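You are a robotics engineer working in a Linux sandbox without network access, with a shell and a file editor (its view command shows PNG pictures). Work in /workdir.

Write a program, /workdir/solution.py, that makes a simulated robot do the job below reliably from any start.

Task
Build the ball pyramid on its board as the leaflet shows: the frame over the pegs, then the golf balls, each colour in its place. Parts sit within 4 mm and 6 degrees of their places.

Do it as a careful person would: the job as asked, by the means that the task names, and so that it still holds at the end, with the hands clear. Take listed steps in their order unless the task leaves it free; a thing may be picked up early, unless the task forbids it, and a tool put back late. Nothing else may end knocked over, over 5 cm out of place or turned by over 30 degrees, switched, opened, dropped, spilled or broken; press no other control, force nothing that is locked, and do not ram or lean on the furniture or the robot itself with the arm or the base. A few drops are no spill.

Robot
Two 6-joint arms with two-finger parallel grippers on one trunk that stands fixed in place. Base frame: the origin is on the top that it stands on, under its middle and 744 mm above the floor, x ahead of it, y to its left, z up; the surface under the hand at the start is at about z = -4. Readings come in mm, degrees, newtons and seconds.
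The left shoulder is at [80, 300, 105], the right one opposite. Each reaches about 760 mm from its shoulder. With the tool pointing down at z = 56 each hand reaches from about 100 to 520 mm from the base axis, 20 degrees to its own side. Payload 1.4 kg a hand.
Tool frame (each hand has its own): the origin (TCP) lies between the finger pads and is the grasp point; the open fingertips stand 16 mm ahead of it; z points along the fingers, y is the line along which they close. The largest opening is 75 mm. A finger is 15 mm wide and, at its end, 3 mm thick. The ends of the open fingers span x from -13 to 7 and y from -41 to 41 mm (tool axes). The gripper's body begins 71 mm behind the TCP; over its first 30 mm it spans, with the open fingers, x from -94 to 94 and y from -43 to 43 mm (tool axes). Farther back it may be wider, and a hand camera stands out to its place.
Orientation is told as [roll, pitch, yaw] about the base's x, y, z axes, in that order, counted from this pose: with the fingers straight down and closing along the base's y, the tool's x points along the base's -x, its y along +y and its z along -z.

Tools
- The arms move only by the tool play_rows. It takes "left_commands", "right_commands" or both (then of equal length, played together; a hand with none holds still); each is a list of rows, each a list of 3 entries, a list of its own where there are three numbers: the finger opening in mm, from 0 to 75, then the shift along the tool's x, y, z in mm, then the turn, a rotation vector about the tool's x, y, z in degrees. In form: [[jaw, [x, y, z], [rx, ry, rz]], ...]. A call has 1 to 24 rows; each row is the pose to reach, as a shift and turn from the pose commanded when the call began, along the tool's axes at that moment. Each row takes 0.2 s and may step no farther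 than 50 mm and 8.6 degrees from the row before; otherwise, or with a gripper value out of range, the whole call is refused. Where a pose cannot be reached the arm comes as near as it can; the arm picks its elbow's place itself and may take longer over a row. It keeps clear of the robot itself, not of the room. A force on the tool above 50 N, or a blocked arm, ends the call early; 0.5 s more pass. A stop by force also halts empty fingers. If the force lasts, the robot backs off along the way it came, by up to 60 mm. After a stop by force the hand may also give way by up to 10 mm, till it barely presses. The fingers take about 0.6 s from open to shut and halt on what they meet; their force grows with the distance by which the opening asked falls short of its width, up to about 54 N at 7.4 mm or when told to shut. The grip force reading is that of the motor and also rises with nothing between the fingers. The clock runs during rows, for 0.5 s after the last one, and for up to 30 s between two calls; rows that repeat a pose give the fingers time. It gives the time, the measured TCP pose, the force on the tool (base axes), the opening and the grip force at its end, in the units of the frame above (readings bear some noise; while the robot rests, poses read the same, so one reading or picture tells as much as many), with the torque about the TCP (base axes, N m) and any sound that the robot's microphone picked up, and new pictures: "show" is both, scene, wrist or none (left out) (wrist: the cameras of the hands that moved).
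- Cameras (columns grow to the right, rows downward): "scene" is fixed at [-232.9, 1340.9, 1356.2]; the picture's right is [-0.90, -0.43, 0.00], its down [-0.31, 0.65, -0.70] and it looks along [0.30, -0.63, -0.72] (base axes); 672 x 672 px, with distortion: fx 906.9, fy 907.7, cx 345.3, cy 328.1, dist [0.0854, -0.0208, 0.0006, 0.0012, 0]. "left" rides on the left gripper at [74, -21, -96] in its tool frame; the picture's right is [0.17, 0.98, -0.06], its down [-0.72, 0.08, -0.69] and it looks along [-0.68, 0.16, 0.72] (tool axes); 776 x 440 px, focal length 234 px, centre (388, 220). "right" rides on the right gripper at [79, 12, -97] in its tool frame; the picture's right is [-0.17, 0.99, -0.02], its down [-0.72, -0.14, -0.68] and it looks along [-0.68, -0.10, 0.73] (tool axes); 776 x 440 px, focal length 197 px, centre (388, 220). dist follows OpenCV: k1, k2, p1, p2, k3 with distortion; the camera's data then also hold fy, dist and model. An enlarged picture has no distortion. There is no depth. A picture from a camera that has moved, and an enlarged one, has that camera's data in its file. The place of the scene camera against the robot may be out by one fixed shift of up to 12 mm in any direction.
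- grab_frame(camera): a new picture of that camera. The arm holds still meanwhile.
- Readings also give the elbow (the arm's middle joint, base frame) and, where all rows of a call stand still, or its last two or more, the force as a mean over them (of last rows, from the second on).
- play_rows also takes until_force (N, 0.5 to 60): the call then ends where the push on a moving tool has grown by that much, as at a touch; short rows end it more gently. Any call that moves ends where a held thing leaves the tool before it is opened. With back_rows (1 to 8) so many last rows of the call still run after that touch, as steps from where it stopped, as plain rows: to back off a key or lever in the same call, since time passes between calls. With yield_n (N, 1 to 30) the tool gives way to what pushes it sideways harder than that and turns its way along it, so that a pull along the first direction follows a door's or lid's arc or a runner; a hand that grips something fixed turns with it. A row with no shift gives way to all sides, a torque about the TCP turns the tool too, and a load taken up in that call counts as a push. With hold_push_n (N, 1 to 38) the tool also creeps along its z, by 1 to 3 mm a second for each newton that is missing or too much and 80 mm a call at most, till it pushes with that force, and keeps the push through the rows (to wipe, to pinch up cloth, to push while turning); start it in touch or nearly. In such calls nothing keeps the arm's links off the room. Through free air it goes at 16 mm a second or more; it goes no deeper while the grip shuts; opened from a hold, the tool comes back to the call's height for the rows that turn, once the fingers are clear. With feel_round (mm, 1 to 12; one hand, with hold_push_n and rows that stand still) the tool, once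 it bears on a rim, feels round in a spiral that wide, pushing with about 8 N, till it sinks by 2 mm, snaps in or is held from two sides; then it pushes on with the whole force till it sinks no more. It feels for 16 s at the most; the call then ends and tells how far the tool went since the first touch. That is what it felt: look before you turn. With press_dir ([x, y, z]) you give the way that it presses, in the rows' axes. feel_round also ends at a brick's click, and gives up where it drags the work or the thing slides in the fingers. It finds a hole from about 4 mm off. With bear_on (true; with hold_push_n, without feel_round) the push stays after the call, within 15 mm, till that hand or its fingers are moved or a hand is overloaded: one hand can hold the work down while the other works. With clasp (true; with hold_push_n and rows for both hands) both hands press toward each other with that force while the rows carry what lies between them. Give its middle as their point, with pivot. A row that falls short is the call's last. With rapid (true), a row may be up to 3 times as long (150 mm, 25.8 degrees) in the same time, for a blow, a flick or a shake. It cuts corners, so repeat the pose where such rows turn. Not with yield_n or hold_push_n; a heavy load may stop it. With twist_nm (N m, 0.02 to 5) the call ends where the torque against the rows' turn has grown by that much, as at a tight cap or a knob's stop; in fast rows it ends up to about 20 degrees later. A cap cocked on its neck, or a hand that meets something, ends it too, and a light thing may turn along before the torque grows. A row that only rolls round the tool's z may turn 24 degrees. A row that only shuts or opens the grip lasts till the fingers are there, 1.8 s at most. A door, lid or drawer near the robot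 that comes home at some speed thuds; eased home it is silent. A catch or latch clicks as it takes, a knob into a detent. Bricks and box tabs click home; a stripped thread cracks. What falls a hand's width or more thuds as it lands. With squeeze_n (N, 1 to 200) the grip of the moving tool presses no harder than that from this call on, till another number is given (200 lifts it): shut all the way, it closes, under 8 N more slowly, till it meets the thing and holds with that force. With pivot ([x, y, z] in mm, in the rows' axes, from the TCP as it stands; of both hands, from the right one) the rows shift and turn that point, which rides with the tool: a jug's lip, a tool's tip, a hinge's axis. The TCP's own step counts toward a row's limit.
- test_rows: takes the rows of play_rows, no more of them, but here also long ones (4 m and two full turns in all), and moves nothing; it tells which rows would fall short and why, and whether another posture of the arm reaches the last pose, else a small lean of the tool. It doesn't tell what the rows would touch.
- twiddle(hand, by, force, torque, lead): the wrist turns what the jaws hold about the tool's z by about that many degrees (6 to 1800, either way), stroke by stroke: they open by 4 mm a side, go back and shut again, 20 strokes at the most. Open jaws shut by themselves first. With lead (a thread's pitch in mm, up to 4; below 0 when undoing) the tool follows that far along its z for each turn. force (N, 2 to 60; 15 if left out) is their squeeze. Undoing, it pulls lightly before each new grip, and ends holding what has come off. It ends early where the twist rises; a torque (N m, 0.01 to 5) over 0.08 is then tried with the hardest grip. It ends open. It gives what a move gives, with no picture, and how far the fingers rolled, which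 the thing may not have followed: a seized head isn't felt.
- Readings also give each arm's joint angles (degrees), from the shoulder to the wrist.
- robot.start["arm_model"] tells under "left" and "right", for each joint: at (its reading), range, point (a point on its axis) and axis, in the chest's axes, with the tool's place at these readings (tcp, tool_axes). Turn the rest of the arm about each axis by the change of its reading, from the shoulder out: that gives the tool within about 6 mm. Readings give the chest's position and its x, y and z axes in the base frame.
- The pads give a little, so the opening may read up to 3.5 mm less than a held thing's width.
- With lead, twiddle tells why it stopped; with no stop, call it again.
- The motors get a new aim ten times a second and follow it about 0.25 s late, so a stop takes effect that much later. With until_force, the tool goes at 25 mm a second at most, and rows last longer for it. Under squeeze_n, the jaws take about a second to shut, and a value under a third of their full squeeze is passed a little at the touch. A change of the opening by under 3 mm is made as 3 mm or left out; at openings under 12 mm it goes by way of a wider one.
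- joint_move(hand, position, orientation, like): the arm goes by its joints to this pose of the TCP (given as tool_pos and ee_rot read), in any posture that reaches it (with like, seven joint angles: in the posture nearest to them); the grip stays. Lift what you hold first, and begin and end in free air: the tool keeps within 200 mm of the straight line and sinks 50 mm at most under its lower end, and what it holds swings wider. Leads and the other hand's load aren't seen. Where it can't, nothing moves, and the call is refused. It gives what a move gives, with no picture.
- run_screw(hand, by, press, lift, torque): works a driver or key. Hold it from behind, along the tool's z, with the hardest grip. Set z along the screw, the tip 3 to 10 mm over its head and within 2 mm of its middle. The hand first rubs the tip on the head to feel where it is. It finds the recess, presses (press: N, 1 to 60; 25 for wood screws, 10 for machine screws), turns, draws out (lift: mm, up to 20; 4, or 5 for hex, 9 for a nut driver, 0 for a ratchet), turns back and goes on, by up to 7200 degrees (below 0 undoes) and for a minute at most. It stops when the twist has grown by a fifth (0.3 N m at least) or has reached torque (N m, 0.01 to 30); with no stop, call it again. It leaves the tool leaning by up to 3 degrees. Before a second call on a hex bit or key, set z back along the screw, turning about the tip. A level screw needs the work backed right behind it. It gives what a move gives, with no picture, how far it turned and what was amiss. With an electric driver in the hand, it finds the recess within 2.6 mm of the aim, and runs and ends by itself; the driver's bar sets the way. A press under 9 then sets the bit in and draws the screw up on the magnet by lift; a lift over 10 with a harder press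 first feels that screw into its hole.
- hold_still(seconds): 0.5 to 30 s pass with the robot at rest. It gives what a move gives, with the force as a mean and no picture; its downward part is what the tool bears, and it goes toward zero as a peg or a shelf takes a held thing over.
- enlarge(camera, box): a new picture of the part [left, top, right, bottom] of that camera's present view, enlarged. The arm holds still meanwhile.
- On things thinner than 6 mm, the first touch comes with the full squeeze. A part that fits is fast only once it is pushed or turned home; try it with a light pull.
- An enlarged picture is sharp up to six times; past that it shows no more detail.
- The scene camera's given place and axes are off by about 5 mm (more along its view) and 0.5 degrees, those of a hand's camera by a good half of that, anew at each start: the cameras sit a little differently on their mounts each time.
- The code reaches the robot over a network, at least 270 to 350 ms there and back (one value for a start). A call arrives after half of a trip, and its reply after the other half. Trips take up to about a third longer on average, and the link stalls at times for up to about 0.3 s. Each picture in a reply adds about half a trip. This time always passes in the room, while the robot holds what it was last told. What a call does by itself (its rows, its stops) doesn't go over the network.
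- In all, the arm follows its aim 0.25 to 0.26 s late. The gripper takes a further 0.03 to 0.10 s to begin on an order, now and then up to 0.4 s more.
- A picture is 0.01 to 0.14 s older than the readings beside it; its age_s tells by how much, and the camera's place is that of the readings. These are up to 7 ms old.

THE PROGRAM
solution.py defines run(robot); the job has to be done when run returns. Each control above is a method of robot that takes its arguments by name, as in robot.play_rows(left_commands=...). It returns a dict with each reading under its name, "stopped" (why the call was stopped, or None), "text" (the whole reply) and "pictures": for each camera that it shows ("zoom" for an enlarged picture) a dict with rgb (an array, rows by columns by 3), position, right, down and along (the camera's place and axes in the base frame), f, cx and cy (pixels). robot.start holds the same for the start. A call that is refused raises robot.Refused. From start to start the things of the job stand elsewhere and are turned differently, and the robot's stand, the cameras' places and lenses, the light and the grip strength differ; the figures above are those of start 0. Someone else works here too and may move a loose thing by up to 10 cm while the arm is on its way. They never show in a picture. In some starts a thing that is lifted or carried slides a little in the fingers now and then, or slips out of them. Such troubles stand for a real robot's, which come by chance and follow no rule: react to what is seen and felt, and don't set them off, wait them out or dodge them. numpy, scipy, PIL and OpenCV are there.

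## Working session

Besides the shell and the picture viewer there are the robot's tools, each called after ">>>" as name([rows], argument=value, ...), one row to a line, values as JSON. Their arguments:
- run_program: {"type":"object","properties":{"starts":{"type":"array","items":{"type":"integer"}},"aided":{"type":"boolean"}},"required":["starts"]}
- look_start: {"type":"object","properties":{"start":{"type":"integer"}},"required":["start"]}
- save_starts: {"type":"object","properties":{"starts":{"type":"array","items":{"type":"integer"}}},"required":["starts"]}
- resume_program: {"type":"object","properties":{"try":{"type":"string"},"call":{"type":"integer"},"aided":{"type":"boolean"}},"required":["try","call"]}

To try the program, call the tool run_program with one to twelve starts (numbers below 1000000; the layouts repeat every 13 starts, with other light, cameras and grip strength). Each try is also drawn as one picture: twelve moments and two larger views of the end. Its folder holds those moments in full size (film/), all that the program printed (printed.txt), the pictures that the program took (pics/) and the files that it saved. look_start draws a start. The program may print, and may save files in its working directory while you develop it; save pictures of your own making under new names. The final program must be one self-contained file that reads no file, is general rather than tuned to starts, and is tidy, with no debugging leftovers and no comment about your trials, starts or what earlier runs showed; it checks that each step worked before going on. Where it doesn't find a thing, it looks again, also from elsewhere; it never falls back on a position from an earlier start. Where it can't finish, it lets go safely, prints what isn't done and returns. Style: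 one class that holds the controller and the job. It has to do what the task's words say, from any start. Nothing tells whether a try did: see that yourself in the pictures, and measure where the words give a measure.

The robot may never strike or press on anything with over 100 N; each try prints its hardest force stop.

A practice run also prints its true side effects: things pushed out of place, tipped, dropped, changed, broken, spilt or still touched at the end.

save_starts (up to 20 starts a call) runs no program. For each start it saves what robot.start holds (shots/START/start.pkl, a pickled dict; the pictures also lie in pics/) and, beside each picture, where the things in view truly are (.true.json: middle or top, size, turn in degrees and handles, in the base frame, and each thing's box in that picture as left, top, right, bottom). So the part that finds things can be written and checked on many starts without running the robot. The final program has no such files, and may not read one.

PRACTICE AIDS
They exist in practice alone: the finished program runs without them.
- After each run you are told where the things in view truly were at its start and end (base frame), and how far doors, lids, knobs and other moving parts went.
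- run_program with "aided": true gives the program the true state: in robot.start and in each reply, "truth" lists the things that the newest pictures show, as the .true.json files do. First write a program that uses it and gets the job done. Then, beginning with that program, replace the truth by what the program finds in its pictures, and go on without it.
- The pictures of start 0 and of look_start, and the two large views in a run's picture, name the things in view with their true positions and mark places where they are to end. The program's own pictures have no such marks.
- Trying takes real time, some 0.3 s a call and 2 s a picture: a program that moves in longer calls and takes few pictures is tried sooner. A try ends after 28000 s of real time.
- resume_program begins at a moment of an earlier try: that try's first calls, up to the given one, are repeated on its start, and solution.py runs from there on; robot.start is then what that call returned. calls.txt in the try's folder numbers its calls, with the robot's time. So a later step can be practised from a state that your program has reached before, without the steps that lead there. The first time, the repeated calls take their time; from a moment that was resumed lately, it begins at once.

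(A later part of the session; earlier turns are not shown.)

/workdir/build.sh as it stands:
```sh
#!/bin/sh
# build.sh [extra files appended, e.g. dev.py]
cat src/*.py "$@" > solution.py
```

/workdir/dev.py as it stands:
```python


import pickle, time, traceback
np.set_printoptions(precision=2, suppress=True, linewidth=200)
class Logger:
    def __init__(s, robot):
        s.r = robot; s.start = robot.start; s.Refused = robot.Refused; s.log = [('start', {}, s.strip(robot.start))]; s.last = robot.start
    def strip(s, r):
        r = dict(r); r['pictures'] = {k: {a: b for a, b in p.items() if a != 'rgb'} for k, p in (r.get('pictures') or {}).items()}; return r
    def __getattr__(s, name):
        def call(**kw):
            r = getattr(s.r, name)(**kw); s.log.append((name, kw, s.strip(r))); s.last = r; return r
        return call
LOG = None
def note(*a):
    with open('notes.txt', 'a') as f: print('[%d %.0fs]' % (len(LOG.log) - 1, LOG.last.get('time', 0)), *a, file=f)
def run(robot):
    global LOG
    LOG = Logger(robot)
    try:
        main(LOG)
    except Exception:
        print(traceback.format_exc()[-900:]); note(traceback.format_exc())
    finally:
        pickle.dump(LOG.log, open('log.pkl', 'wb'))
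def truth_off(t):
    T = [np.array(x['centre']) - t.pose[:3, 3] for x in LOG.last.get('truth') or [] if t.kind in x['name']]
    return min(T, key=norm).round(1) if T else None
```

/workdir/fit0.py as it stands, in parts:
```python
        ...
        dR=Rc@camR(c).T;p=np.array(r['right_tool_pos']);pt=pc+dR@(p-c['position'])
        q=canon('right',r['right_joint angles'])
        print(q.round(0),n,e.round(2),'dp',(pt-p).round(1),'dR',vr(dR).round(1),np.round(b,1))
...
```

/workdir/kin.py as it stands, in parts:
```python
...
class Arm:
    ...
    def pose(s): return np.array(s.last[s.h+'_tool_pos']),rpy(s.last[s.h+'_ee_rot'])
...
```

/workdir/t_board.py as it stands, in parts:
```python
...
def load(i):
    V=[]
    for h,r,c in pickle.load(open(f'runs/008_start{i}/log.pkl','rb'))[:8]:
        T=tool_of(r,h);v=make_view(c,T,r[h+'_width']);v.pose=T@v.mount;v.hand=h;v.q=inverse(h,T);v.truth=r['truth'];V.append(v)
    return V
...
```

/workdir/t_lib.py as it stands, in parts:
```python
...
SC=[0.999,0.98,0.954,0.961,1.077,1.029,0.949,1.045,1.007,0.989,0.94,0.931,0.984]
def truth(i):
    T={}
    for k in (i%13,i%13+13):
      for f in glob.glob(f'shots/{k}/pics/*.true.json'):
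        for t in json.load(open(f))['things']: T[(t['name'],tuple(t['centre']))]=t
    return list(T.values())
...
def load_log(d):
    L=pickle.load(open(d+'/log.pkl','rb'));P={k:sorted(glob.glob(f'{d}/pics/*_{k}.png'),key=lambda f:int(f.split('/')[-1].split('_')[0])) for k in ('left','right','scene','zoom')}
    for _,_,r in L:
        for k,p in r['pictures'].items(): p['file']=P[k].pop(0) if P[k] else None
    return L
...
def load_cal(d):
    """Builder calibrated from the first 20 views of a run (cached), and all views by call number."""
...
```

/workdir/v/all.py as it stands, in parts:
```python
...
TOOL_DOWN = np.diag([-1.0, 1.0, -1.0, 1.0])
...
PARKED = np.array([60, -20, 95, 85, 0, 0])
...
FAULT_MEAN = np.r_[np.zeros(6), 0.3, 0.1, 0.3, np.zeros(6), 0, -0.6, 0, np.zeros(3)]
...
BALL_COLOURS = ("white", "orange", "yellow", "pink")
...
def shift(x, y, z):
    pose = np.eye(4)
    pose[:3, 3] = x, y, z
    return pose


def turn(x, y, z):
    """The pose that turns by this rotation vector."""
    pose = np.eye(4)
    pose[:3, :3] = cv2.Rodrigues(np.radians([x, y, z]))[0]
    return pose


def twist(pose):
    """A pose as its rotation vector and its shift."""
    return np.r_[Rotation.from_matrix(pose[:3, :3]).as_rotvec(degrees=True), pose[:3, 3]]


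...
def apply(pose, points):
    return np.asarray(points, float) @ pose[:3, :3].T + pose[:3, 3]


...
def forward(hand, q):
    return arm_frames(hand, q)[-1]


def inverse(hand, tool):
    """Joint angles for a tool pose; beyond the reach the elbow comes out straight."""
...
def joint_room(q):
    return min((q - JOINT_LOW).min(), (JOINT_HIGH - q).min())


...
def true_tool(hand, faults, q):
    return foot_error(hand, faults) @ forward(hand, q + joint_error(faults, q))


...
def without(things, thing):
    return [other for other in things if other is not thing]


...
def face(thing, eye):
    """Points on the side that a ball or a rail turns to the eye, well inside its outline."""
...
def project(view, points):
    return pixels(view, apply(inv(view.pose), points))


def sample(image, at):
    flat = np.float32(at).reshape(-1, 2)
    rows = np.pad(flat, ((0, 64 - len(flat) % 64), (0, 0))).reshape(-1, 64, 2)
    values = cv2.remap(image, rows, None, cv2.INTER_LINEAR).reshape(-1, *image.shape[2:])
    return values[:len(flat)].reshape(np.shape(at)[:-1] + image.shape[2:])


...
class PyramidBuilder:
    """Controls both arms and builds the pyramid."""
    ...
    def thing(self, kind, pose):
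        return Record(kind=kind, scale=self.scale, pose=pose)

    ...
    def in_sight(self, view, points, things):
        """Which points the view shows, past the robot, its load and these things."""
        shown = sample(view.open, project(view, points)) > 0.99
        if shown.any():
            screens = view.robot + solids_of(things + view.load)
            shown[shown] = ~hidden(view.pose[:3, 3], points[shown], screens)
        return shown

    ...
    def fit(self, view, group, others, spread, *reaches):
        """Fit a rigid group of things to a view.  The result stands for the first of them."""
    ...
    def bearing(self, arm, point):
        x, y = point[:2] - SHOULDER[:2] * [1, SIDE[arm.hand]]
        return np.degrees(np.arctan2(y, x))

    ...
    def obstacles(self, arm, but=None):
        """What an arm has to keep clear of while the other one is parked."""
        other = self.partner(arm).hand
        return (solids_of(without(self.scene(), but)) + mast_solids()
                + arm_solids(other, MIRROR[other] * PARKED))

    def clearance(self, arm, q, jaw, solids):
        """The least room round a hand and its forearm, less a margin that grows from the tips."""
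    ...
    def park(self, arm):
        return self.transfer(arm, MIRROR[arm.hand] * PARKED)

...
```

View /workdir/v/a.png

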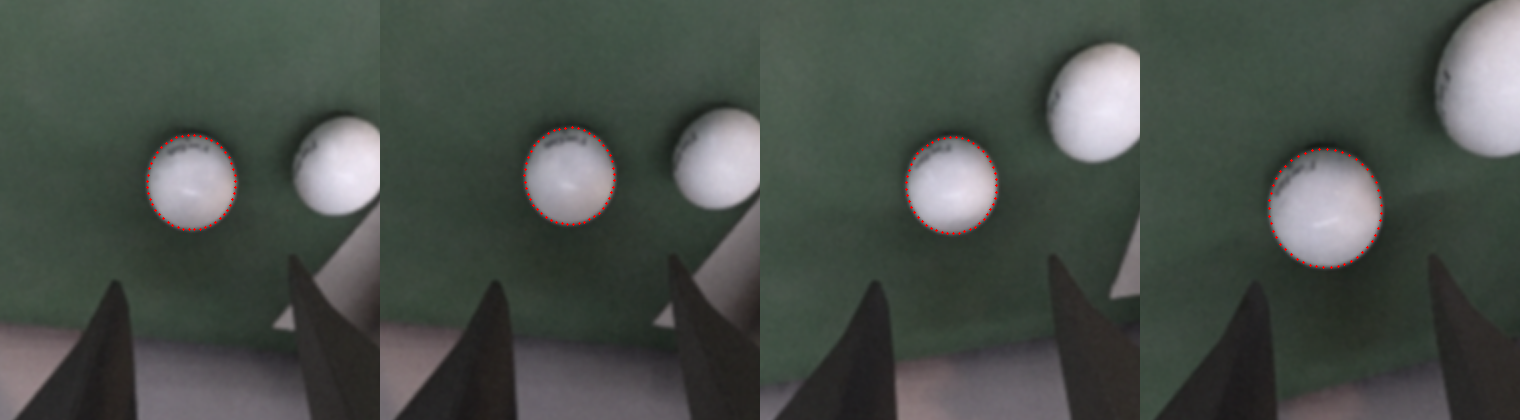

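```bash
cd /workdir && cat > t_x.py <<'E'
from t_lib import *
b,V=load_cal('runs/011_start36');L=load_log('runs/011_start36')
for n,v in V.items():
    if n>130 and n<185 and v.hand=='right':
        T=[np.array(x['centre']) for x in L[n][2]['truth'] if 'ball' in x['name'] and 'golf' in x['name']]
        T=sorted(T,key=lambda c:norm(c-v.pose[:3,3]))[:2];o=[]
        for c in T:
            f=max((b.fit(v,[b.thing('white',shift(*c+[dx,0,dx/2]))],[],(.05,.05,3,20,20,20),12,3) for dx in (-8,0,8,14)),key=lambda f:f.support)
            o.append((apply(inv(v.pose),f.pose[:3,3])-apply(inv(v.pose),c)).round(1) if f.support>.9 else None)
        print(n,v.q.round(1),np.round(L[n][2]['right_joint angles'],1)[[1,3,4]],twist(v.mount)[[0,1,3,5]].round(1),*o,'dq',(np.subtract(L[n][2]['right_joint angles'],L[n-2][2]['right_joint angles']))[[1,3,4]].round(0))
E
python3 t_x.py
```

```text
133 [ 4.4 26.3 76.7 58.1  0.3  2.6] [26.3 76.8 58. ] [-31.8 -38.6  79.5 -94.3] None [ 1.1  2.5 -0.7] dq [ 46. -18. -27.]
136 [ 5.4 29.6 82.9 48.7  0.2  3.1] [29.6 82.9 48.7] [-31.6 -38.8  79.3 -94.4] None [ 0.9  2.8 -0.3] dq [ 0.  1. -0.]
141 [67.5 52.9 28.7 68.2  0.4  1.3] [52.7 29.1 68. ] [-31.6 -38.6  79.6 -94.8] None None dq [ 26. -47.   9.]
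145 [67.5 53.2 38.3 58.   0.4  1.5] [53.3 38.2 58. ] [-31.6 -38.6  79.1 -94.4] [-1.7 -2.4  1.3] None dq [ 0. -1.  1.]
148 [67.5 52.4 39.8 57.6  0.4  1.1] [52.3 40.1 57.4] [-31.7 -38.6  79.5 -94.8] [-2.1 -2.5  2.1] None dq [ 0. -1.  0.]
152 [67.5 51.  32.5 66.3  0.4  1.1] [51.  32.4 66.4] [-31.6 -38.6  79.4 -94.9] [-1.9 -1.1 -2.8] None dq [ -0. -16.  16.]
154 [20.2 49.6 36.9 73.9  0.4  2.7] [49.7 36.7 74.1] [-31.4 -38.9  79.3 -94.9] [-2.   7.7  2.8] [-2.2  6.4  2.7] dq [-1.  4.  8.]
156 [19.9 52.8 30.4 76.9  0.4  2.5] [52.9 30.3 76.9] [-31.4 -38.9  79.3 -94.7] [-4.2 11.4  4.8] [-4.4 10.   5.2] dq [ 3. -6.  3.]
158 [ 17.6  54.4  28.3  78.5   0.7 -18. ] [54.7 27.7 78.8] [-31.5 -38.7  78.6 -95. ] [ 1.3 13.6  5.6] [ 0.9 12.2  6.3] dq [ 2. -3.  2.]
160 [ 16.6  52.6  41.4  66.5   1.  -24.8] [52.6 41.4 66.6] [-31.6 -38.8  78.7 -94.8] [0.3 6.3 3.5] [0.9 7.4 2.9] dq [ -2.  14. -12.]
163 [ 16.6  54.7  28.3  78.5   1.  -24.9] [54.9 27.9 78.7] [-31.6 -38.7  79.4 -94.8] [ 4.3 11.   5. ] [ 4.9 12.4  4.5] dq [-3. 13. -5.]
165 [ 16.7  52.4  41.6  66.4   1.1 -25.1] [52.2 41.8 66.3] [-31.7 -38.6  80.  -94.9] [1.6 5.5 2.7] [2.2 6.7 2.5] dq [ -3.  14. -12.]
168 [ 16.7  54.   27.7  78.8   1.1 -25. ] [53.9 28.  78.6] [-31.7 -38.6  79.7 -94.5] [ 4.2 10.2  5.3] [ 4.8 11.6  5. ] dq [-3. 11. -4.]
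170 [ 16.9  52.5  43.5  65.1   1.1 -25.2] [52.5 43.5 65.1] [-31.7 -38.6  80.1 -94.7] [1.7 4.3 1.7] [2.4 5.6 1.3] dq [ -1.  16. -14.]
173 [ 16.9  53.7  29.7  77.6   1.1 -25.1] [53.7 29.8 77.6] [-31.7 -38.6  79.9 -94.5] [3.7 9.9 4.8] [ 4.3 11.4  4.4] dq [-4. 12. -5.]
175 [ 16.9  52.5  42.1  66.3   1.1 -25.2] [52.5 42.2 66.2] [-31.6 -38.6  79.9 -94.5] [0.2 5.9 3.3] [0.8 7.1 2.7] dq [ -1.  12. -11.]
178 [ 16.9  53.4  30.5  77.6   1.1 -25.1] [53.4 30.5 77.6] [-31.6 -38.6  79.5 -94.8] [ 2.9 10.2  4.8] [ 3.4 11.5  4.5] dq [-4. 14. -5.]
180 [ 17.1  52.4  42.2  65.8   1.  -18.5] [52.3 42.3 65.7] [-31.7 -38.7  79.8 -94.5] [1.6 6.2 2. ] [0.9 5.  2.1] dq [ -1.  12. -12.]
183 [ 17.2  54.8  27.2  79.    0.9 -18.1] [54.9 27.1 79.1] [-31.6 -38.7  79.7 -94.6] [ 3.3 12.8  5. ] [ 2.7 11.3  5.4] dq [-3. 11. -4.]
```

```bash
cd /workdir && cat > t_true.py <<'E'
from t_lib import *
# true camera poses of an aided run, from the listed things
for d in sys.argv[1:]:
    b,V=load_cal(d);L=load_log(d);s=SC[int(d.split('start')[1])%13];b.scale=s;out=[];B=None
    for n,v in V.items():
        G=[]
        for x in L[n][2]['truth']:
            if 'golf' in x['name'] and norm(x['centre']-v.pose[:3,3])<700 and x['centre'][2]<45: G.append(b.thing(x['name'].split()[0],shift(*x['centre'])))
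            if 'board' in x['name']: B=b.thing('board',shift(*x['centre'][:2],x['foot_top_z'][0]+21.5*s)@turn(0,0,x['yaw'])@shift(0,11*s,0))
        if B is None: continue
        held=abs(L[n][2][v.hand+'_width']-42.6*s+1.3)<1.2
        v.load=[b.thing('white',true_tool(v.hand,b.arms[v.hand].faults,v.q)@shift(0,0,7))] if held else []
        G=[B]+G
        f=max((b.fit(v,G,[],(5,5,5,30,30,30),r,5,3) for r in (5,10,18)),key=lambda f:f.support)
        if f.support>.6 and f.shown>100:
            cam=B.pose@inv(f.pose)@v.pose;sd=np.sqrt(np.diag(f.doubt))
            out.append(Record(n=n,hand=v.hand,q=v.q,mount=v.mount,cam=cam,sup=f.support,sd=sd,pred=v.pose,held=held))
    pickle.dump(out,open(d+'/truecam.pkl','wb'));print(d,len(V),len(out),{h:a.faults[[3,4,5,16,18,19,20]].round(1) for h,a in b.arms.items()});del V
E
python3 t_true.py runs/011_start*; cat > t_x.py <<'E'
from t_lib import *
for s,h in ((36,'right'),(27,'right')):
  R=[r for r in pickle.load(open(f'runs/011_start{s}/truecam.pkl','rb')) if r.hand==h and r.sd[:3].max()<.12 and r.sup>.7]
  R=sorted(R,key=lambda r:r.q[2]);R=R[::max(1,len(R)//22)]
  for r in R:
    T=r.cam@inv(r.mount);F=forward(h,r.q);S=turn(0,0,-r.q[0])[:3,:3];P=r.pred@inv(r.mount)
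    print(s,'%3d'%r.n,r.q.round(),'rot',S@twist(T@inv(F))[:3].round(1),'pos',(S@(T-F)[:3,3]).round(1),'| res',(S@twist(T@inv(P))[:3]).round(1),(S@(T-P)[:3,3]).round(1))
E
python3 t_x.py
```

```text
runs/011_start26 61 60 {'left': array([ 0.2, -0.7,  0.2, -0.6,  3.6,  1.5, -1.5]), 'right': array([-0.4, -3.1,  4.8, -0.8,  0.1,  8.8, -1.4])}
runs/011_start27 153 128 {'left': array([ 0.6, -0.3,  4.2, -1. ,  1.6,  1.4, -2.2]), 'right': array([-0.6,  1.5,  2.8, -0.8, -1.2,  1.1, -1.7])}
runs/011_start28 108 97 {'left': array([ -2.3,   2.1,   2.5,  -0.4, -10.5,  -1.7,   0.9]), 'right': array([ 1.6, -1.6, -5. , -0.9,  7.3, -0.4, -3.4])}
runs/011_start29 108 92 {'left': array([ 4.6, -1.1, -0.9, -0.9, 20.1, -1.2, -3.6]), 'right': array([-2.9,  0.8, -1.6, -0.9, -9.8, -0.9,  3.3])}
runs/011_start35 179 124 {'left': array([-2. , -1. , -3.7, -1. , -7.2, -2.6, -1.6]), 'right': array([ 2.2, -0.5, -0.6, -0.9, 11.2,  3.9, -5.7])}
runs/011_start36 77 51 {'left': array([-1.8,  1.9, -1.6, -0.3, -6.7, -6. , -0.5]), 'right': array([ 4.3,  0.2, -3.3, -1.4, 19.3, -1.9, -5.9])}
36 141 [67. 53. 29. 68.  0.  1.] rot [ 0.24  4.65 -3.4 ] pos [-13.8 -13.7 -12.8] | res [ 0.1 -0.3 -0.3] [2.1 1.  1.4]
36 152 [68. 51. 32. 66.  0.  1.] rot [ 0.24  4.65 -3.4 ] pos [-13.6 -13.4 -13.1] | res [ 0.1 -0.3 -0.3] [2.3 1.3 1. ]
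36 145 [68. 53. 38. 58.  0.  1.] rot [ 0.24  4.65 -3.2 ] pos [-14.4 -14.7 -13.7] | res [ 0.1 -0.3 -0.2] [2.1 1.1 1. ]
36 148 [68. 52. 40. 58.  0.  1.] rot [ 0.24  4.65 -3.2 ] pos [-14.1 -14.5 -14. ] | res [ 0.2 -0.3 -0.1] [2.4 1.3 0.5]
36  22 [ 64.  36.  47.  82.  15. 102.] rot [-0.79  5.38 -3.7 ] pos [-14.3 -18.2 -10. ] | res [-0.5 -0.2 -0.4] [1.4 0.6 1.2]
36  29 [ 41.  40.  52.  80.  33. -60.] rot [-0.86  5.83 -3.  ] pos [ -0.4 -10.7  -2.9] | res [ 0.1 -0.5 -0.2] [ 0.5  1.8 -0.5]
36  24 [51. 17. 83. 15. 23. 89.] rot [ 1.59  6.01 -1.5 ] pos [ -2.1 -11.9 -23.2] | res [-0.2  0.2 -0.3] [1.8 3.  2.5]
36  26 [ 92.  11.  93.  76. -33.  85.] rot [-1.29  2.85 -3.2 ] pos [-18.  -14.2  -4.3] | res [-0.2 -0.4 -0.5] [ 2.4  1.8 -0.7]
36  33 [  52.   -1.  116.   48.   36. -100.] rot [-0.63  6.13 -2.8 ] pos [ -1.  -14.1  -8.7] | res [-0.  -0.3 -0.2] [ 1.6  2.6 -0.4]
27 167 [ 72.  42.  56.  65. -35. -67.] rot [0.19 1.96 2.  ] pos [-2.6 -3.1 -5.1] | res [ 0.3  0.  -0.2] [-1.1 -1.8 -0.5]
27 231 [  24.   33.   64.   83.   -1. -112.] rot [ 1.19 -0.53  2.3 ] pos [-4.7 -0.2 -0.1] | res [ 0.1 -0.3 -0.2] [-0.3 -2.2  0.1]
27 263 [27. 31. 65. 80. -1. -9.] rot [ 0.67 -0.45  2.3 ] pos [ 3.2 -3.  -1.1] | res [ 0.1  0.1 -0.2] [-0.5 -2.   0. ]
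27 235 [   4.   35.   66.   74.   17. -107.] rot [ 1.2  -1.58  2.5 ] pos [-5.2 -0.6  1. ] | res [ 0.1 -0.3 -0.1] [-0.3 -1.2  0.1]
27  22 [ 68.  37.  71.  66. -35. 107.] rot [0.65 1.34 2.  ] pos [ 3.4  3.1 -9.3] | res [ 0.1 -0.1 -0.3] [-1.4 -2.8 -0.4]
27  73 [ 62.  37.  72.  64. -11. -57.] rot [0.25 0.59 2.5 ] pos [-1.4 -1.5 -4.1] | res [ 0.1 -0.  -0. ] [-0.8  1.  -0.5]
27 226 [  24.   33.   75.   73.   -1. -112.] rot [ 1.05 -0.36  2.4 ] pos [-4.6 -0.2 -0.5] | res [-0.1 -0.2 -0.1] [-0.2 -1.9 -0.3]
27 270 [ 26.  32.  76.  69.  -1. -16.] rot [ 0.49 -0.35  2.3 ] pos [ 2.5 -3.9 -1.4] | res [-0.1  0.1 -0.3] [-0.5 -2.1 -0.4]
27 128 [ 55.  33.  79.  68.  -1. -58.] rot [ 0.53 -0.23  2.3 ] pos [-1.1 -3.3 -3.1] | res [-0.1 -0.2 -0.2] [-0.7 -1.  -0.1]
27 261 [27. 18. 84. 63. -1. -9.] rot [ 0.04 -0.36  2.4 ] pos [ 2.6 -3.5 -0.2] | res [ 0.   0.2 -0.3] [-0.7 -2.5 -0. ]
27 159 [ 32. -12.  89.  86. -25. 111.] rot [0.38 0.23 2.7 ] pos [ 3.3  8.7 -3.3] | res [ 0.1 -0.1  0. ] [-0.2 -1.  -0.2]
27 205 [ 88. -12.  90.  85. -24. 111.] rot [-0.04  1.    2.4 ] pos [ 6.5  9.7 -6.2] | res [-0.  -0.  -0.3] [-0.6 -0.6 -0.3]
27  14 [ 88. -12.  90.  85. -24. 112.] rot [0.06 1.   2.4 ] pos [ 6.4  9.3 -6.1] | res [ 0.  -0.  -0.3] [-0.7 -1.  -0.2]
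27 155 [107. -12.  90.  85. -25. 111.] rot [0.03 1.46 2.4 ] pos [ 8.9  9.  -8. ] | res [-0.1  0.1 -0.3] [ 0.6 -0.6 -0.6]
27  16 [ 50. -12.  90.  85. -25. 112.] rot [0.33 0.54 2.7 ] pos [ 5.3  9.2 -4.2] | res [ 0.2  0.1 -0.1] [ 0.7 -1.2 -0.6]
27 157 [ 70. -12.  90.  85. -25. 112.] rot [0.13 0.8  2.7 ] pos [ 6.  10.1 -5.1] | res [ 0.1  0.  -0. ] [ 0.1 -0.4 -0.4]
27 316 [32. 11. 94. 72. -1. 65.] rot [ 0.68 -1.    2.6 ] pos [ 5.6  5.1 -2.2] | res [-0.1 -0.2  0. ] [-0.7 -0.4 -0.7]
27 252 [31. 10. 95. 61. -1. -2.] rot [ 0.02 -0.36  2.4 ] pos [ 3.1 -2.3 -0.2] | res [ 0.   0.2 -0.3] [-0.7 -1.9 -0. ]
27 191 [ 65.   1.  95.  80. -39. -10.] rot [0.5  1.55 1.6 ] pos [ 3.3 -0.1 -1.8] | res [ 0.2  0.  -0.3] [-0.8 -1.2 -0.7]
27  26 [ 48. -28. 102.  85.  -5.  61.] rot [-0.45 -0.55  2.8 ] pos [ 6.5  6.6 -0.9] | res [-0.1  0.1 -0. ] [ 0.1 -0.8 -1.1]
27 319 [ 31.  13. 103.  61.  -1.  65.] rot [ 0.78 -1.04  2.6 ] pos [ 4.9  4.6 -1.9] | res [-0.1 -0.2  0. ] [-1.3 -0.5 -0.3]
27 283 [ 33.   0. 105.  61.  -0.  -9.] rot [-0.05 -0.44  2.5 ] pos [ 2.6 -1.7 -0.5] | res [-0.   0.2 -0.2] [-0.8 -1.2 -0.2]
27  90 [ 17.   1. 106.  62.  -3. -15.] rot [ 0.33 -0.31  2.5 ] pos [ 2.3 -2.4 -0.4] | res [ 0.   0.2 -0.2] [-0.2 -1.5 -0.6]
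27 165 [ 31. -16. 108.  77. -18. -45.] rot [0.56 0.36 2.4 ] pos [-0.5 -0.7  0.1] | res [ 0.4  0.1 -0.2] [-0.1 -0.7 -0. ]
27 163 [ 26.  -7. 112.  83.  -9. 108.] rot [ 1.71 -0.83  2.  ] pos [ 3.6  7.2 -3.8] | res [ 0.1 -0.2 -0.2] [ 0.4 -2.2 -0.4]
27  82 [ 17.   4. 113.  52.  -4. -15.] rot [ 0.37 -0.53  2.7 ] pos [ 1.5 -1.9 -0.2] | res [0.  0.  0.1] [-1.  -0.6 -0.4]
27 136 [ 40.   3. 113.  64.  -1.  52.] rot [ 0.69 -0.58  2.5 ] pos [ 6.1  3.6 -2.3] | res [-0.2  0.3  0. ] [-0.6 -0.6 -0. ]
27 215 [ 37. -18. 117.  39.  19. -34.] rot [-1.64 -1.02  2.2 ] pos [ 0.9 -2.5 -1. ] | res [-0.2  0.3 -0.4] [ 0.4 -1.7 -0.1]
27  32 [  -4.  -31.  145.   34.   24. -109.] rot [-0.36 -1.83  2.7 ] pos [-5.7  1.1 -1.7] | res [-0.1 -0.1 -0.1] [ 0.4 -0.4 -1.1]
```

```bash
cd /workdir
cat > t_hue.py <<'E'
from t_lib import *
import collections
for d in sys.argv[1:]:
    b,V=load_cal(d);L=load_log(d);S=collections.defaultdict(list);R=[];i=int(d.split('start')[1])
    for n,v in V.items():
        G=[b.thing(x['name'].split()[0],shift(*x['centre'])) for x in L[n][2].get('truth') or (truth(i) if n<50 else []) if 'golf' in x['name']]
        for t in G:
            r=norm(t.pose[:3,3]-v.pose[:3,3])
            if r>480: continue
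            f=b.fit(v,[t],without(G,t),(.05,.05,3,8,8,8),6,3)
            if f.support<.9 or f.shown<30: continue
            P=face(f,v.pose[:3,3]);P=P[b.in_sight(v,P,without(G,t))]
            S[t.kind].append(np.median(sample(v.hsv,project(v,P)),axis=0))
            if 150<r<220 and f.shown==48: R.append(norm(f.pose[:3,3]-v.pose[:3,3])-r)
    print(d[5:],'range bias %.1f'%(np.median(R) if R else 0),' | '.join('%s h%d..%d s%.2f..%.2f v%.1f'%(k[0],a[:,0].min(),a[:,0].max(),a[:,1].min(),a[:,1].max(),a[:,2].min()) for k in BALL_COLOURS for a in [np.array(S[k])] if len(a)));del V
E
python3 t_hue.py runs/011_start* runs/010_start* runs/009_start{14,16,18,7,8}; cat runs/011_start*/notes.txt | grep -E 'seat [0-9]|engaged' | awk '{print $3,$4,$5}' | tr '\n' ';'
```

```text
011_start26 range bias -1.5 w h19..204 s0.02..0.18 v1.1 | o h19..23 s0.68..0.79 v1.4 | y h52..60 s0.69..0.79 v1.4
011_start27 range bias -0.5 w h67..151 s0.05..0.11 v1.0 | o h21..41 s0.54..0.78 v1.0 | y h55..70 s0.43..0.73 v1.2
011_start28 range bias -1.8 w h32..177 s0.03..0.26 v2.1 | o h24..28 s0.83..0.97 v1.9 | y h57..61 s0.81..0.92 v1.9
011_start29 range bias -0.4 w h64..139 s0.09..0.20 v1.2 | o h24..31 s0.78..0.84 v1.2 | y h59..64 s0.72..0.81 v1.4
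011_start35 range bias 1.1 w h5..222 s0.03..0.26 v1.5 | o h18..32 s0.55..0.80 v1.3 | y h45..70 s0.48..0.76 v1.4
011_start36 range bias -0.4 w h28..212 s0.03..0.10 v1.1 | o h21..27 s0.64..0.78 v1.3 | y h54..62 s0.61..0.76 v1.3
010_start10 range bias 0.0 w h47..277 s0.02..0.13 v1.2 | o h26..32 s0.62..0.82 v1.7 | y h57..61 s0.67..0.79 v1.6
010_start13 range bias 0.9 w h73..110 s0.07..0.09 v2.0 | o h25..28 s0.80..0.84 v1.7 | y h58..64 s0.76..0.78 v1.5
010_start17 range bias 0.4 w h61..147 s0.06..0.21 v1.7 | o h27..33 s0.85..0.92 v1.7 | y h60..66 s0.77..0.85 v1.5
010_start9 range bias -0.4 w h49..162 s0.05..0.26 v1.4 | o h20..27 s0.78..0.90 v1.4 | y h54..61 s0.70..0.90 v1.4
009_start14 range bias 0.0 w h122..196 s0.06..0.11 v1.5 | o h22..31 s0.53..0.86 v1.6 | y h57..68 s0.48..0.81 v1.3
009_start16 range bias 0.0 w h48..139 s0.03..0.07 v1.7 | o h27..34 s0.78..0.87 v1.7 | y h56..64 s0.72..0.82 v1.5
009_start18 range bias 0.0 w h137..168 s0.05..0.08 v2.1 | o h27..28 s0.71..0.80 v1.6 | y h61..63 s0.67..0.79 v1.8
009_start7 range bias 0.0 w h144..177 s0.05..0.08 v1.8 | o h25..28 s0.75..0.80 v1.2 | y h64..64 s0.74..0.74 v1.9
009_start8 range bias 0.0 w h90..203 s0.05..0.10 v1.8 | o h27..33 s0.58..0.79 v1.7 | y h63..66 s0.48..0.67 v1.9
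engaged 7.2 ;seat 0 0.9;engaged 8.1 ;seat 0 0.0;engaged 9.9 ;seat 0 -0.2;engaged 7.8 ;seat 0 7.5;seat 4 6.8;seat 7 6.2;seat 7 2.7;engaged 7.6 ;seat 0 0.4;engaged 11.7 ;seat 0 -0.5;engaged 8.8 ;seat 0 0.1;engaged 6.9 ;seat 0 -0.9;engaged 10.4 ;seat 0 -0.7;engaged 6.2 ;seat 0 1.0;engaged 9.3 ;seat 0 8.5;seat 4 8.3;seat 7 8.2;seat 7 8.1;engaged 6.1 ;seat 0 0.1;engaged 8.0 ;seat 0 0.2;engaged 8.0 ;seat 0 -0.2;engaged 6.9 ;seat 0 -0.0;engaged 8.4 ;seat 0 -0.8;engaged 7.9 ;seat 0 0.4;engaged 7.8 ;seat 0 1.6;engaged 8.1 ;seat 0 -0.3;engaged 8.5 ;seat 0 6.6;seat 4 6.5;seat 7 6.3;seat 7 6.3;engaged 7.9 ;seat 0 -0.0;engaged 9.4 ;seat 0 1.2;engaged 8.1 ;seat 0 0.5;engaged 12.8 ;seat 0 0.5;
```

```bash
cd /workdir && for s in 26 27 28 29 35 36; do awk '/STEP/{l=($0 ~ /light/)} l' runs/011_start$s/notes.txt | grep -E ' seat [0-9]| way ' | sed "s/^/$s /" | cut -c1-125; done; echo; cat runs/011_start*/notes.txt | grep -A1 ' width 4' | grep load | sed 's/.*load \[//; s/\].*//' | awk '{printf "%.0f,%.0f,%.0f  ",$4,$5,$6}'
```

```text
26 [99 289s]   way 2.0 [ -9.59  -0.49 106.52  74.32   0.43  -1.55] drop 4
26 [107 302s]   seat 0 -0.2 [-0.1   0.03  0.02 -0.83  0.59 -0.17] F [-2.3, 0.6, -1.5]
26 [119 326s]   way 2.0 [-42.19   7.89  97.16  74.18   0.37  30.69] drop 4
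26 [123 333s]   seat 0 7.5 [-0.19 -0.04 -0.14  0.4  -0.16  7.48] F [1.8, 1.3, 6.7]
26 [124 338s]   seat 4 6.8 [ 0.3  -0.04 -0.03  0.22 -0.28  6.78] F [1.3, 0.9, 5.5]
26 [126 346s]   seat 7 6.2 [ 0.44 -0.02  0.16  0.37 -0.01  6.21] F [3.5, 0.6, 6.6]
26 [128 354s]   seat 7 2.7 [ 0.54  0.28  0.37  0.48 -0.4   2.67] F [2.2, 0.7, 2.8]
27 [134 396s]   way 2.0 [ 40.45   2.33 103.59  74.79  -1.07  52.3 ] drop 4
27 [138 404s]   seat 0 0.1 [-0.46 -0.5   0.12  1.08  0.79  0.05] F [1.8, -0.8, 1.5]
27 [224 656s]   way 2.6 [  23.81   32.84   64.01   83.58   -0.79 -111.75] drop -0
27 [228 664s]   seat 0 -0.9 [-0.23 -0.15  0.01 -1.   -0.06 -0.84] F [-1.3, -1.0, -0.3]
28 [188 579s]   way 1.0 [-34.03 -11.67 118.13  76.34  -2.25 -61.89] drop 2
28 [193 588s]   seat 0 8.5 [ 1.2  -0.08  0.07 -0.18  0.03  8.13] F [-0.6, -0.1, 8.5]
28 [194 593s]   seat 4 8.3 [ 1.31  0.2   0.28 -0.51  0.24  7.9 ] F [0.0, -0.8, 10.5]
28 [196 601s]   seat 7 8.2 [ 1.33  0.39  0.18 -0.2   0.11  7.79] F [0.4, -0.8, 9.0]
28 [198 609s]   seat 7 8.1 [ 1.53  0.38  0.18 -0.49  0.22  7.74] F [0.0, -0.7, 8.6]
28 [213 645s]   way 2.0 [-20.69  19.54  84.24  78.45  -3.18 -75.33] drop 4
28 [220 658s]   seat 0 0.1 [-0.25  0.04  0.17 -0.06  0.73  0.06] F [-0.5, 0.4, 0.8]
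29 [96 290s]   way 1.2 [-22.01 -29.88 127.73  77.02   0.18 -73.59] drop 2
29 [101 299s]   seat 0 -0.0 [ 0.43 -0.17  0.16  1.34 -0.59 -0.04] F [2.4, 0.6, 1.8]
29 [113 324s]   way 2.0 [-14.08   5.11 100.52  69.21   0.03 -82.22] drop 2
29 [118 333s]   seat 0 -0.8 [-0.57  0.05  0.17 -0.18  1.05 -0.75] F [-1.6, -0.1, -0.1]
35 [123 380s]   way 1.5 [ 23.92   2.94 102.56  72.53   0.92  68.77] drop 2
35 [128 389s]   seat 0 -0.3 [ 0.43  0.18 -0.12 -0.9  -1.28 -0.29] F [0.2, 0.7, 0.3]
35 [140 416s]   way 1.9 [ 48.32 -28.19 126.19  79.53   1.55  44.15] drop 2
35 [145 425s]   seat 0 6.6 [-0.83 -0.32 -0.02  1.68 -0.07  6.59] F [1.1, -1.8, 5.5]
35 [146 430s]   seat 4 6.5 [-1.15 -0.32 -0.12  1.66 -0.13  6.46] F [0.1, 1.1, 9.4]
35 [148 438s]   seat 7 6.3 [-1.05 -0.01  0.19  1.77  0.08  6.27] F [-0.3, 0.3, 9.7]
35 [150 446s]   seat 7 6.3 [-1.25 -0.01  0.19  1.56  0.03  6.24] F [0.6, -0.6, 7.5]
36 [95 285s]   way 0.8 [-25.96 -24.54 124.56  75.31 -11.72 -54.59] drop 0
36 [100 294s]   seat 0 0.5 [ 0.2  -0.24  0.01  0.38 -1.17  0.51] F [2.0, 0.3, 2.4]
36 [117 331s]   way 1.9 [-17.26  12.13  93.18  76.52  -1.67 -63.88] drop 2
36 [123 341s]   seat 0 0.5 [-0.36  0.27 -0.02  0.44  0.92  0.46] F [-0.1, -0.5, 0.2]

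2,1,2  2,1,2  0,-0,-0  -1,-0,-2  -1,1,1  1,-1,6  1,-0,-1  1,1,-1  1,2,-1  -1,-0,1  1,1,0  0,1,0  -1,-0,1  -3,-1,2  2,-0,3  0,-0,3  -0,1,0  2,1,-1  2,1,-2  -2,-0,1  -1,0,-2  1,-0,-0  0,0,1  5,0,-5  3,-0,-1  2,-0,-1  2,0,-1  2,-1,-2  2,-1,2  
```

```bash
cd /workdir && cat > x4.py <<'E'
def main(robot):
    b = PyramidBuilder(robot); rng = np.random.default_rng(int(robot.start['pictures']['scene']['rgb'].sum()) % 99991); out = []
    for arm in b.arms.values(): arm.jaw = 58; b.park(arm)
    while len(out) < 700:
        arm = b.arms[rng.choice(['left', 'right'])]; h = arm.hand
        p = np.array([rng.uniform(-60, 260), rng.uniform(-560, 560), rng.choice([18, 18, 50, 100])])
        tool = shift(*p) @ turn(0, 0, b.bearing(arm, p)) @ turn(0, -rng.uniform(-25, 55), 0) @ turn(rng.uniform(-25, 25), 0, 0) @ turn(0, 0, rng.uniform(-112, 112)) @ TOOL_DOWN
        q = inverse(h, tool)
        if joint_room(q) < 2 or q[2] < 38: continue
        arm.faults = 0 * FAULT_MEAN; b.table = -100
        c = b.clearance(arm, q, 58, b.obstacles(arm))
        if not -5 < c < 75: continue
        mid = q + (PARKED - q) * [0, 1, 1, 1, 1, 0]
        Q = list(np.linspace(arm.aim, mid, 4)[1:]) + list(np.linspace(mid, q, 5)[1:])
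        o = inv(forward(h, arm.aim)); S = [twist(o @ forward(h, x)).tolist() for x in Q]
        try: r = robot.r.test_rows(**{h + '_commands': [[58.0, s[3:], s[:3]] for s in S]})['text']
        except robot.Refused as e: r = 'REFUSED ' + str(e)
        out.append((h, q, c, r))
    pickle.dump(out, open('probe.pkl', 'wb'))
E
./build.sh dev.py x4.py
```

```text
(no output)
```

>>> run_program(starts=[1,2,3], aided=true)

```text
start 1: the program ran to its end; ended at 260 s after 702 calls; force stops 0; side effects: none; picture: runs/012_start1/film.png
truly, at the start (base frame, mm): pyramid board middle [345.0, -126.0, 16.0], turned -85.0 degrees; dark rail middle [109.0, -126.0, 4.0], turned -88.0 degrees; light rail middle [452.0, -319.0, 4.0], turned 173.0 degrees; dark rail middle [286.0, 88.0, 4.0], turned 6.0 degrees; light rail middle [285.0, 37.0, 4.0], turned 179.0 degrees; orange golf ball middle [264.0, 328.0, 17.0], turned -173.0 degrees; white golf ball middle [113.0, -443.0, 17.0], turned -76.0 degrees; orange golf ball middle [378.0, 178.0, 22.0], turned -173.0 degrees; white golf ball middle [269.0, -610.0, 17.0], turned -178.0 degrees; white golf ball middle [103.0, 15.0, 17.0], turned -145.0 degrees; white golf ball middle [633.0, -381.0, 17.0], turned -92.0 degrees; orange golf ball middle [398.0, 390.0, 17.0], turned -25.0 degrees; white golf ball middle [487.0, -559.0, 17.0], turned 0.0 degrees; orange golf ball middle [514.0, -232.0, 17.0], turned 90.0 degrees; yellow golf ball middle [71.0, 161.0, 17.0], turned 84.0 degrees; yellow golf ball middle [322.0, -280.0, 17.0], turned -84.0 degrees
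truly, at the end (base frame, mm): pyramid board middle [345.0, -126.0, 16.0], turned -85.0 degrees; dark rail middle [109.0, -126.0, 4.0], turned -88.0 degrees; light rail middle [452.0, -319.0, 4.0], turned 173.0 degrees; dark rail middle [286.0, 88.0, 4.0], turned 6.0 degrees; light rail middle [285.0, 37.0, 4.0], turned 179.0 degrees; orange golf ball middle [264.0, 328.0, 17.0], turned -173.0 degrees; white golf ball middle [113.0, -443.0, 17.0], turned -76.0 degrees; orange golf ball middle [378.0, 178.0, 22.0], turned -173.0 degrees; white golf ball middle [269.0, -610.0, 17.0], turned -178.0 degrees; white golf ball middle [103.0, 15.0, 17.0], turned -145.0 degrees; white golf ball middle [633.0, -381.0, 17.0], turned -92.0 degrees; orange golf ball middle [398.0, 390.0, 17.0], turned -25.0 degrees; white golf ball middle [487.0, -559.0, 17.0], turned 0.0 degrees; orange golf ball middle [514.0, -232.0, 17.0], turned 90.0 degrees; yellow golf ball middle [71.0, 161.0, 17.0], turned 84.0 degrees; yellow golf ball middle [322.0, -280.0, 17.0], turned -84.0 degrees

start 2: the program ran to its end; ended at 232 s after 702 calls; force stops 0; side effects: none; picture: runs/012_start2/film.png
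truly, at the start (base frame, mm): pyramid board middle [298.0, 186.0, 12.0], turned -94.0 degrees; dark rail middle [348.0, 336.0, 0.0], turned -9.0 degrees; light rail middle [192.0, 49.0, 0.0], turned -3.0 degrees; dark rail middle [284.0, 441.0, 0.0], turned -4.0 degrees; light rail middle [301.0, -13.0, 0.0], turned -4.0 degrees; orange golf ball middle [473.0, 338.0, 13.0], turned 32.0 degrees; white golf ball middle [134.0, -38.0, 13.0], turned -19.0 degrees; orange golf ball middle [179.0, 376.0, 13.0], turned 8.0 degrees; white golf ball middle [26.0, 153.0, 13.0], turned -29.0 degrees; white golf ball middle [555.0, 582.0, 13.0], turned -3.0 degrees; white golf ball middle [246.0, -262.0, 13.0], turned 145.0 degrees; orange golf ball middle [332.0, 696.0, 13.0], turned 152.0 degrees; white golf ball middle [325.0, -143.0, 18.0], turned -80.0 degrees; orange golf ball middle [420.0, -265.0, 13.0], turned 3.0 degrees; yellow golf ball middle [151.0, 491.0, 13.0], turned 139.0 degrees; yellow golf ball middle [518.0, -105.0, 13.0], turned 57.0 degrees
truly, at the end (base frame, mm): pyramid board middle [298.0, 186.0, 12.0], turned -94.0 degrees; dark rail middle [348.0, 336.0, 0.0], turned -9.0 degrees; light rail middle [192.0, 49.0, 0.0], turned -3.0 degrees; dark rail middle [284.0, 441.0, 0.0], turned -4.0 degrees; light rail middle [301.0, -13.0, 0.0], turned -4.0 degrees; orange golf ball middle [473.0, 338.0, 13.0], turned 32.0 degrees; orange golf ball middle [179.0, 376.0, 13.0], turned 8.0 degrees; white golf ball middle [26.0, 153.0, 13.0], turned -29.0 degrees; white golf ball middle [555.0, 582.0, 13.0], turned -3.0 degrees; white golf ball middle [246.0, -262.0, 13.0], turned 145.0 degrees; orange golf ball middle [332.0, 696.0, 13.0], turned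 152.0 degrees; white golf ball middle [325.0, -143.0, 18.0], turned -80.0 degrees; orange golf ball middle [420.0, -265.0, 13.0], turned 3.0 degrees; yellow golf ball middle [151.0, 491.0, 13.0], turned 139.0 degrees; yellow golf ball middle [518.0, -105.0, 13.0], turned 57.0 degrees; yellow golf ball middle [510.0, 432.0, 13.0], turned -83.0 degrees

start 3: the program ran to its end; ended at 237 s after 702 calls; force stops 0; side effects: none; picture: runs/012_start3/film.png
truly, at the start (base frame, mm): pyramid board middle [280.0, 253.0, 13.0], turned -97.0 degrees; dark rail middle [342.0, 13.0, 1.0], turned -19.0 degrees; light rail middle [232.0, 106.0, 1.0], turned -9.0 degrees; dark rail middle [426.0, 447.0, 1.0], turned -12.0 degrees; light rail middle [390.0, 398.0, 1.0], turned -23.0 degrees; orange golf ball middle [276.0, 726.0, 14.0], turned -1.0 degrees; white golf ball middle [519.0, -100.0, 14.0], turned 137.0 degrees; orange golf ball middle [355.0, 695.0, 14.0], turned -81.0 degrees; white golf ball middle [367.0, -254.0, 14.0], turned 127.0 degrees; white golf ball middle [653.0, 490.0, 14.0], turned -67.0 degrees; white golf ball middle [433.0, 147.0, 14.0], turned 5.0 degrees; orange golf ball middle [555.0, 651.0, 14.0], turned 0.0 degrees; white golf ball middle [465.0, 46.0, 14.0], turned 3.0 degrees; orange golf ball middle [60.0, 79.0, 14.0], turned -107.0 degrees; yellow golf ball middle [520.0, 376.0, 14.0], turned 153.0 degrees; yellow golf ball middle [283.0, -269.0, 14.0], turned 16.0 degrees
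truly, at the end (base frame, mm): pyramid board middle [280.0, 253.0, 13.0], turned -97.0 degrees; dark rail middle [342.0, 13.0, 1.0], turned -19.0 degrees; light rail middle [232.0, 106.0, 1.0], turned -9.0 degrees; dark rail middle [426.0, 447.0, 1.0], turned -12.0 degrees; light rail middle [390.0, 398.0, 1.0], turned -23.0 degrees; orange golf ball middle [276.0, 726.0, 14.0], turned -1.0 degrees; white golf ball middle [519.0, -100.0, 14.0], turned 137.0 degrees; orange golf ball middle [355.0, 695.0, 14.0], turned -81.0 degrees; white golf ball middle [367.0, -254.0, 14.0], turned 127.0 degrees; white golf ball middle [653.0, 490.0, 14.0], turned -67.0 degrees; white golf ball middle [433.0, 147.0, 14.0], turned 5.0 degrees; orange golf ball middle [555.0, 651.0, 14.0], turned 0.0 degrees; white golf ball middle [465.0, 46.0, 14.0], turned 3.0 degrees; orange golf ball middle [60.0, 79.0, 14.0], turned -107.0 degrees; yellow golf ball middle [520.0, 376.0, 14.0], turned 153.0 degrees; yellow golf ball middle [283.0, -269.0, 14.0], turned 16.0 degrees
```

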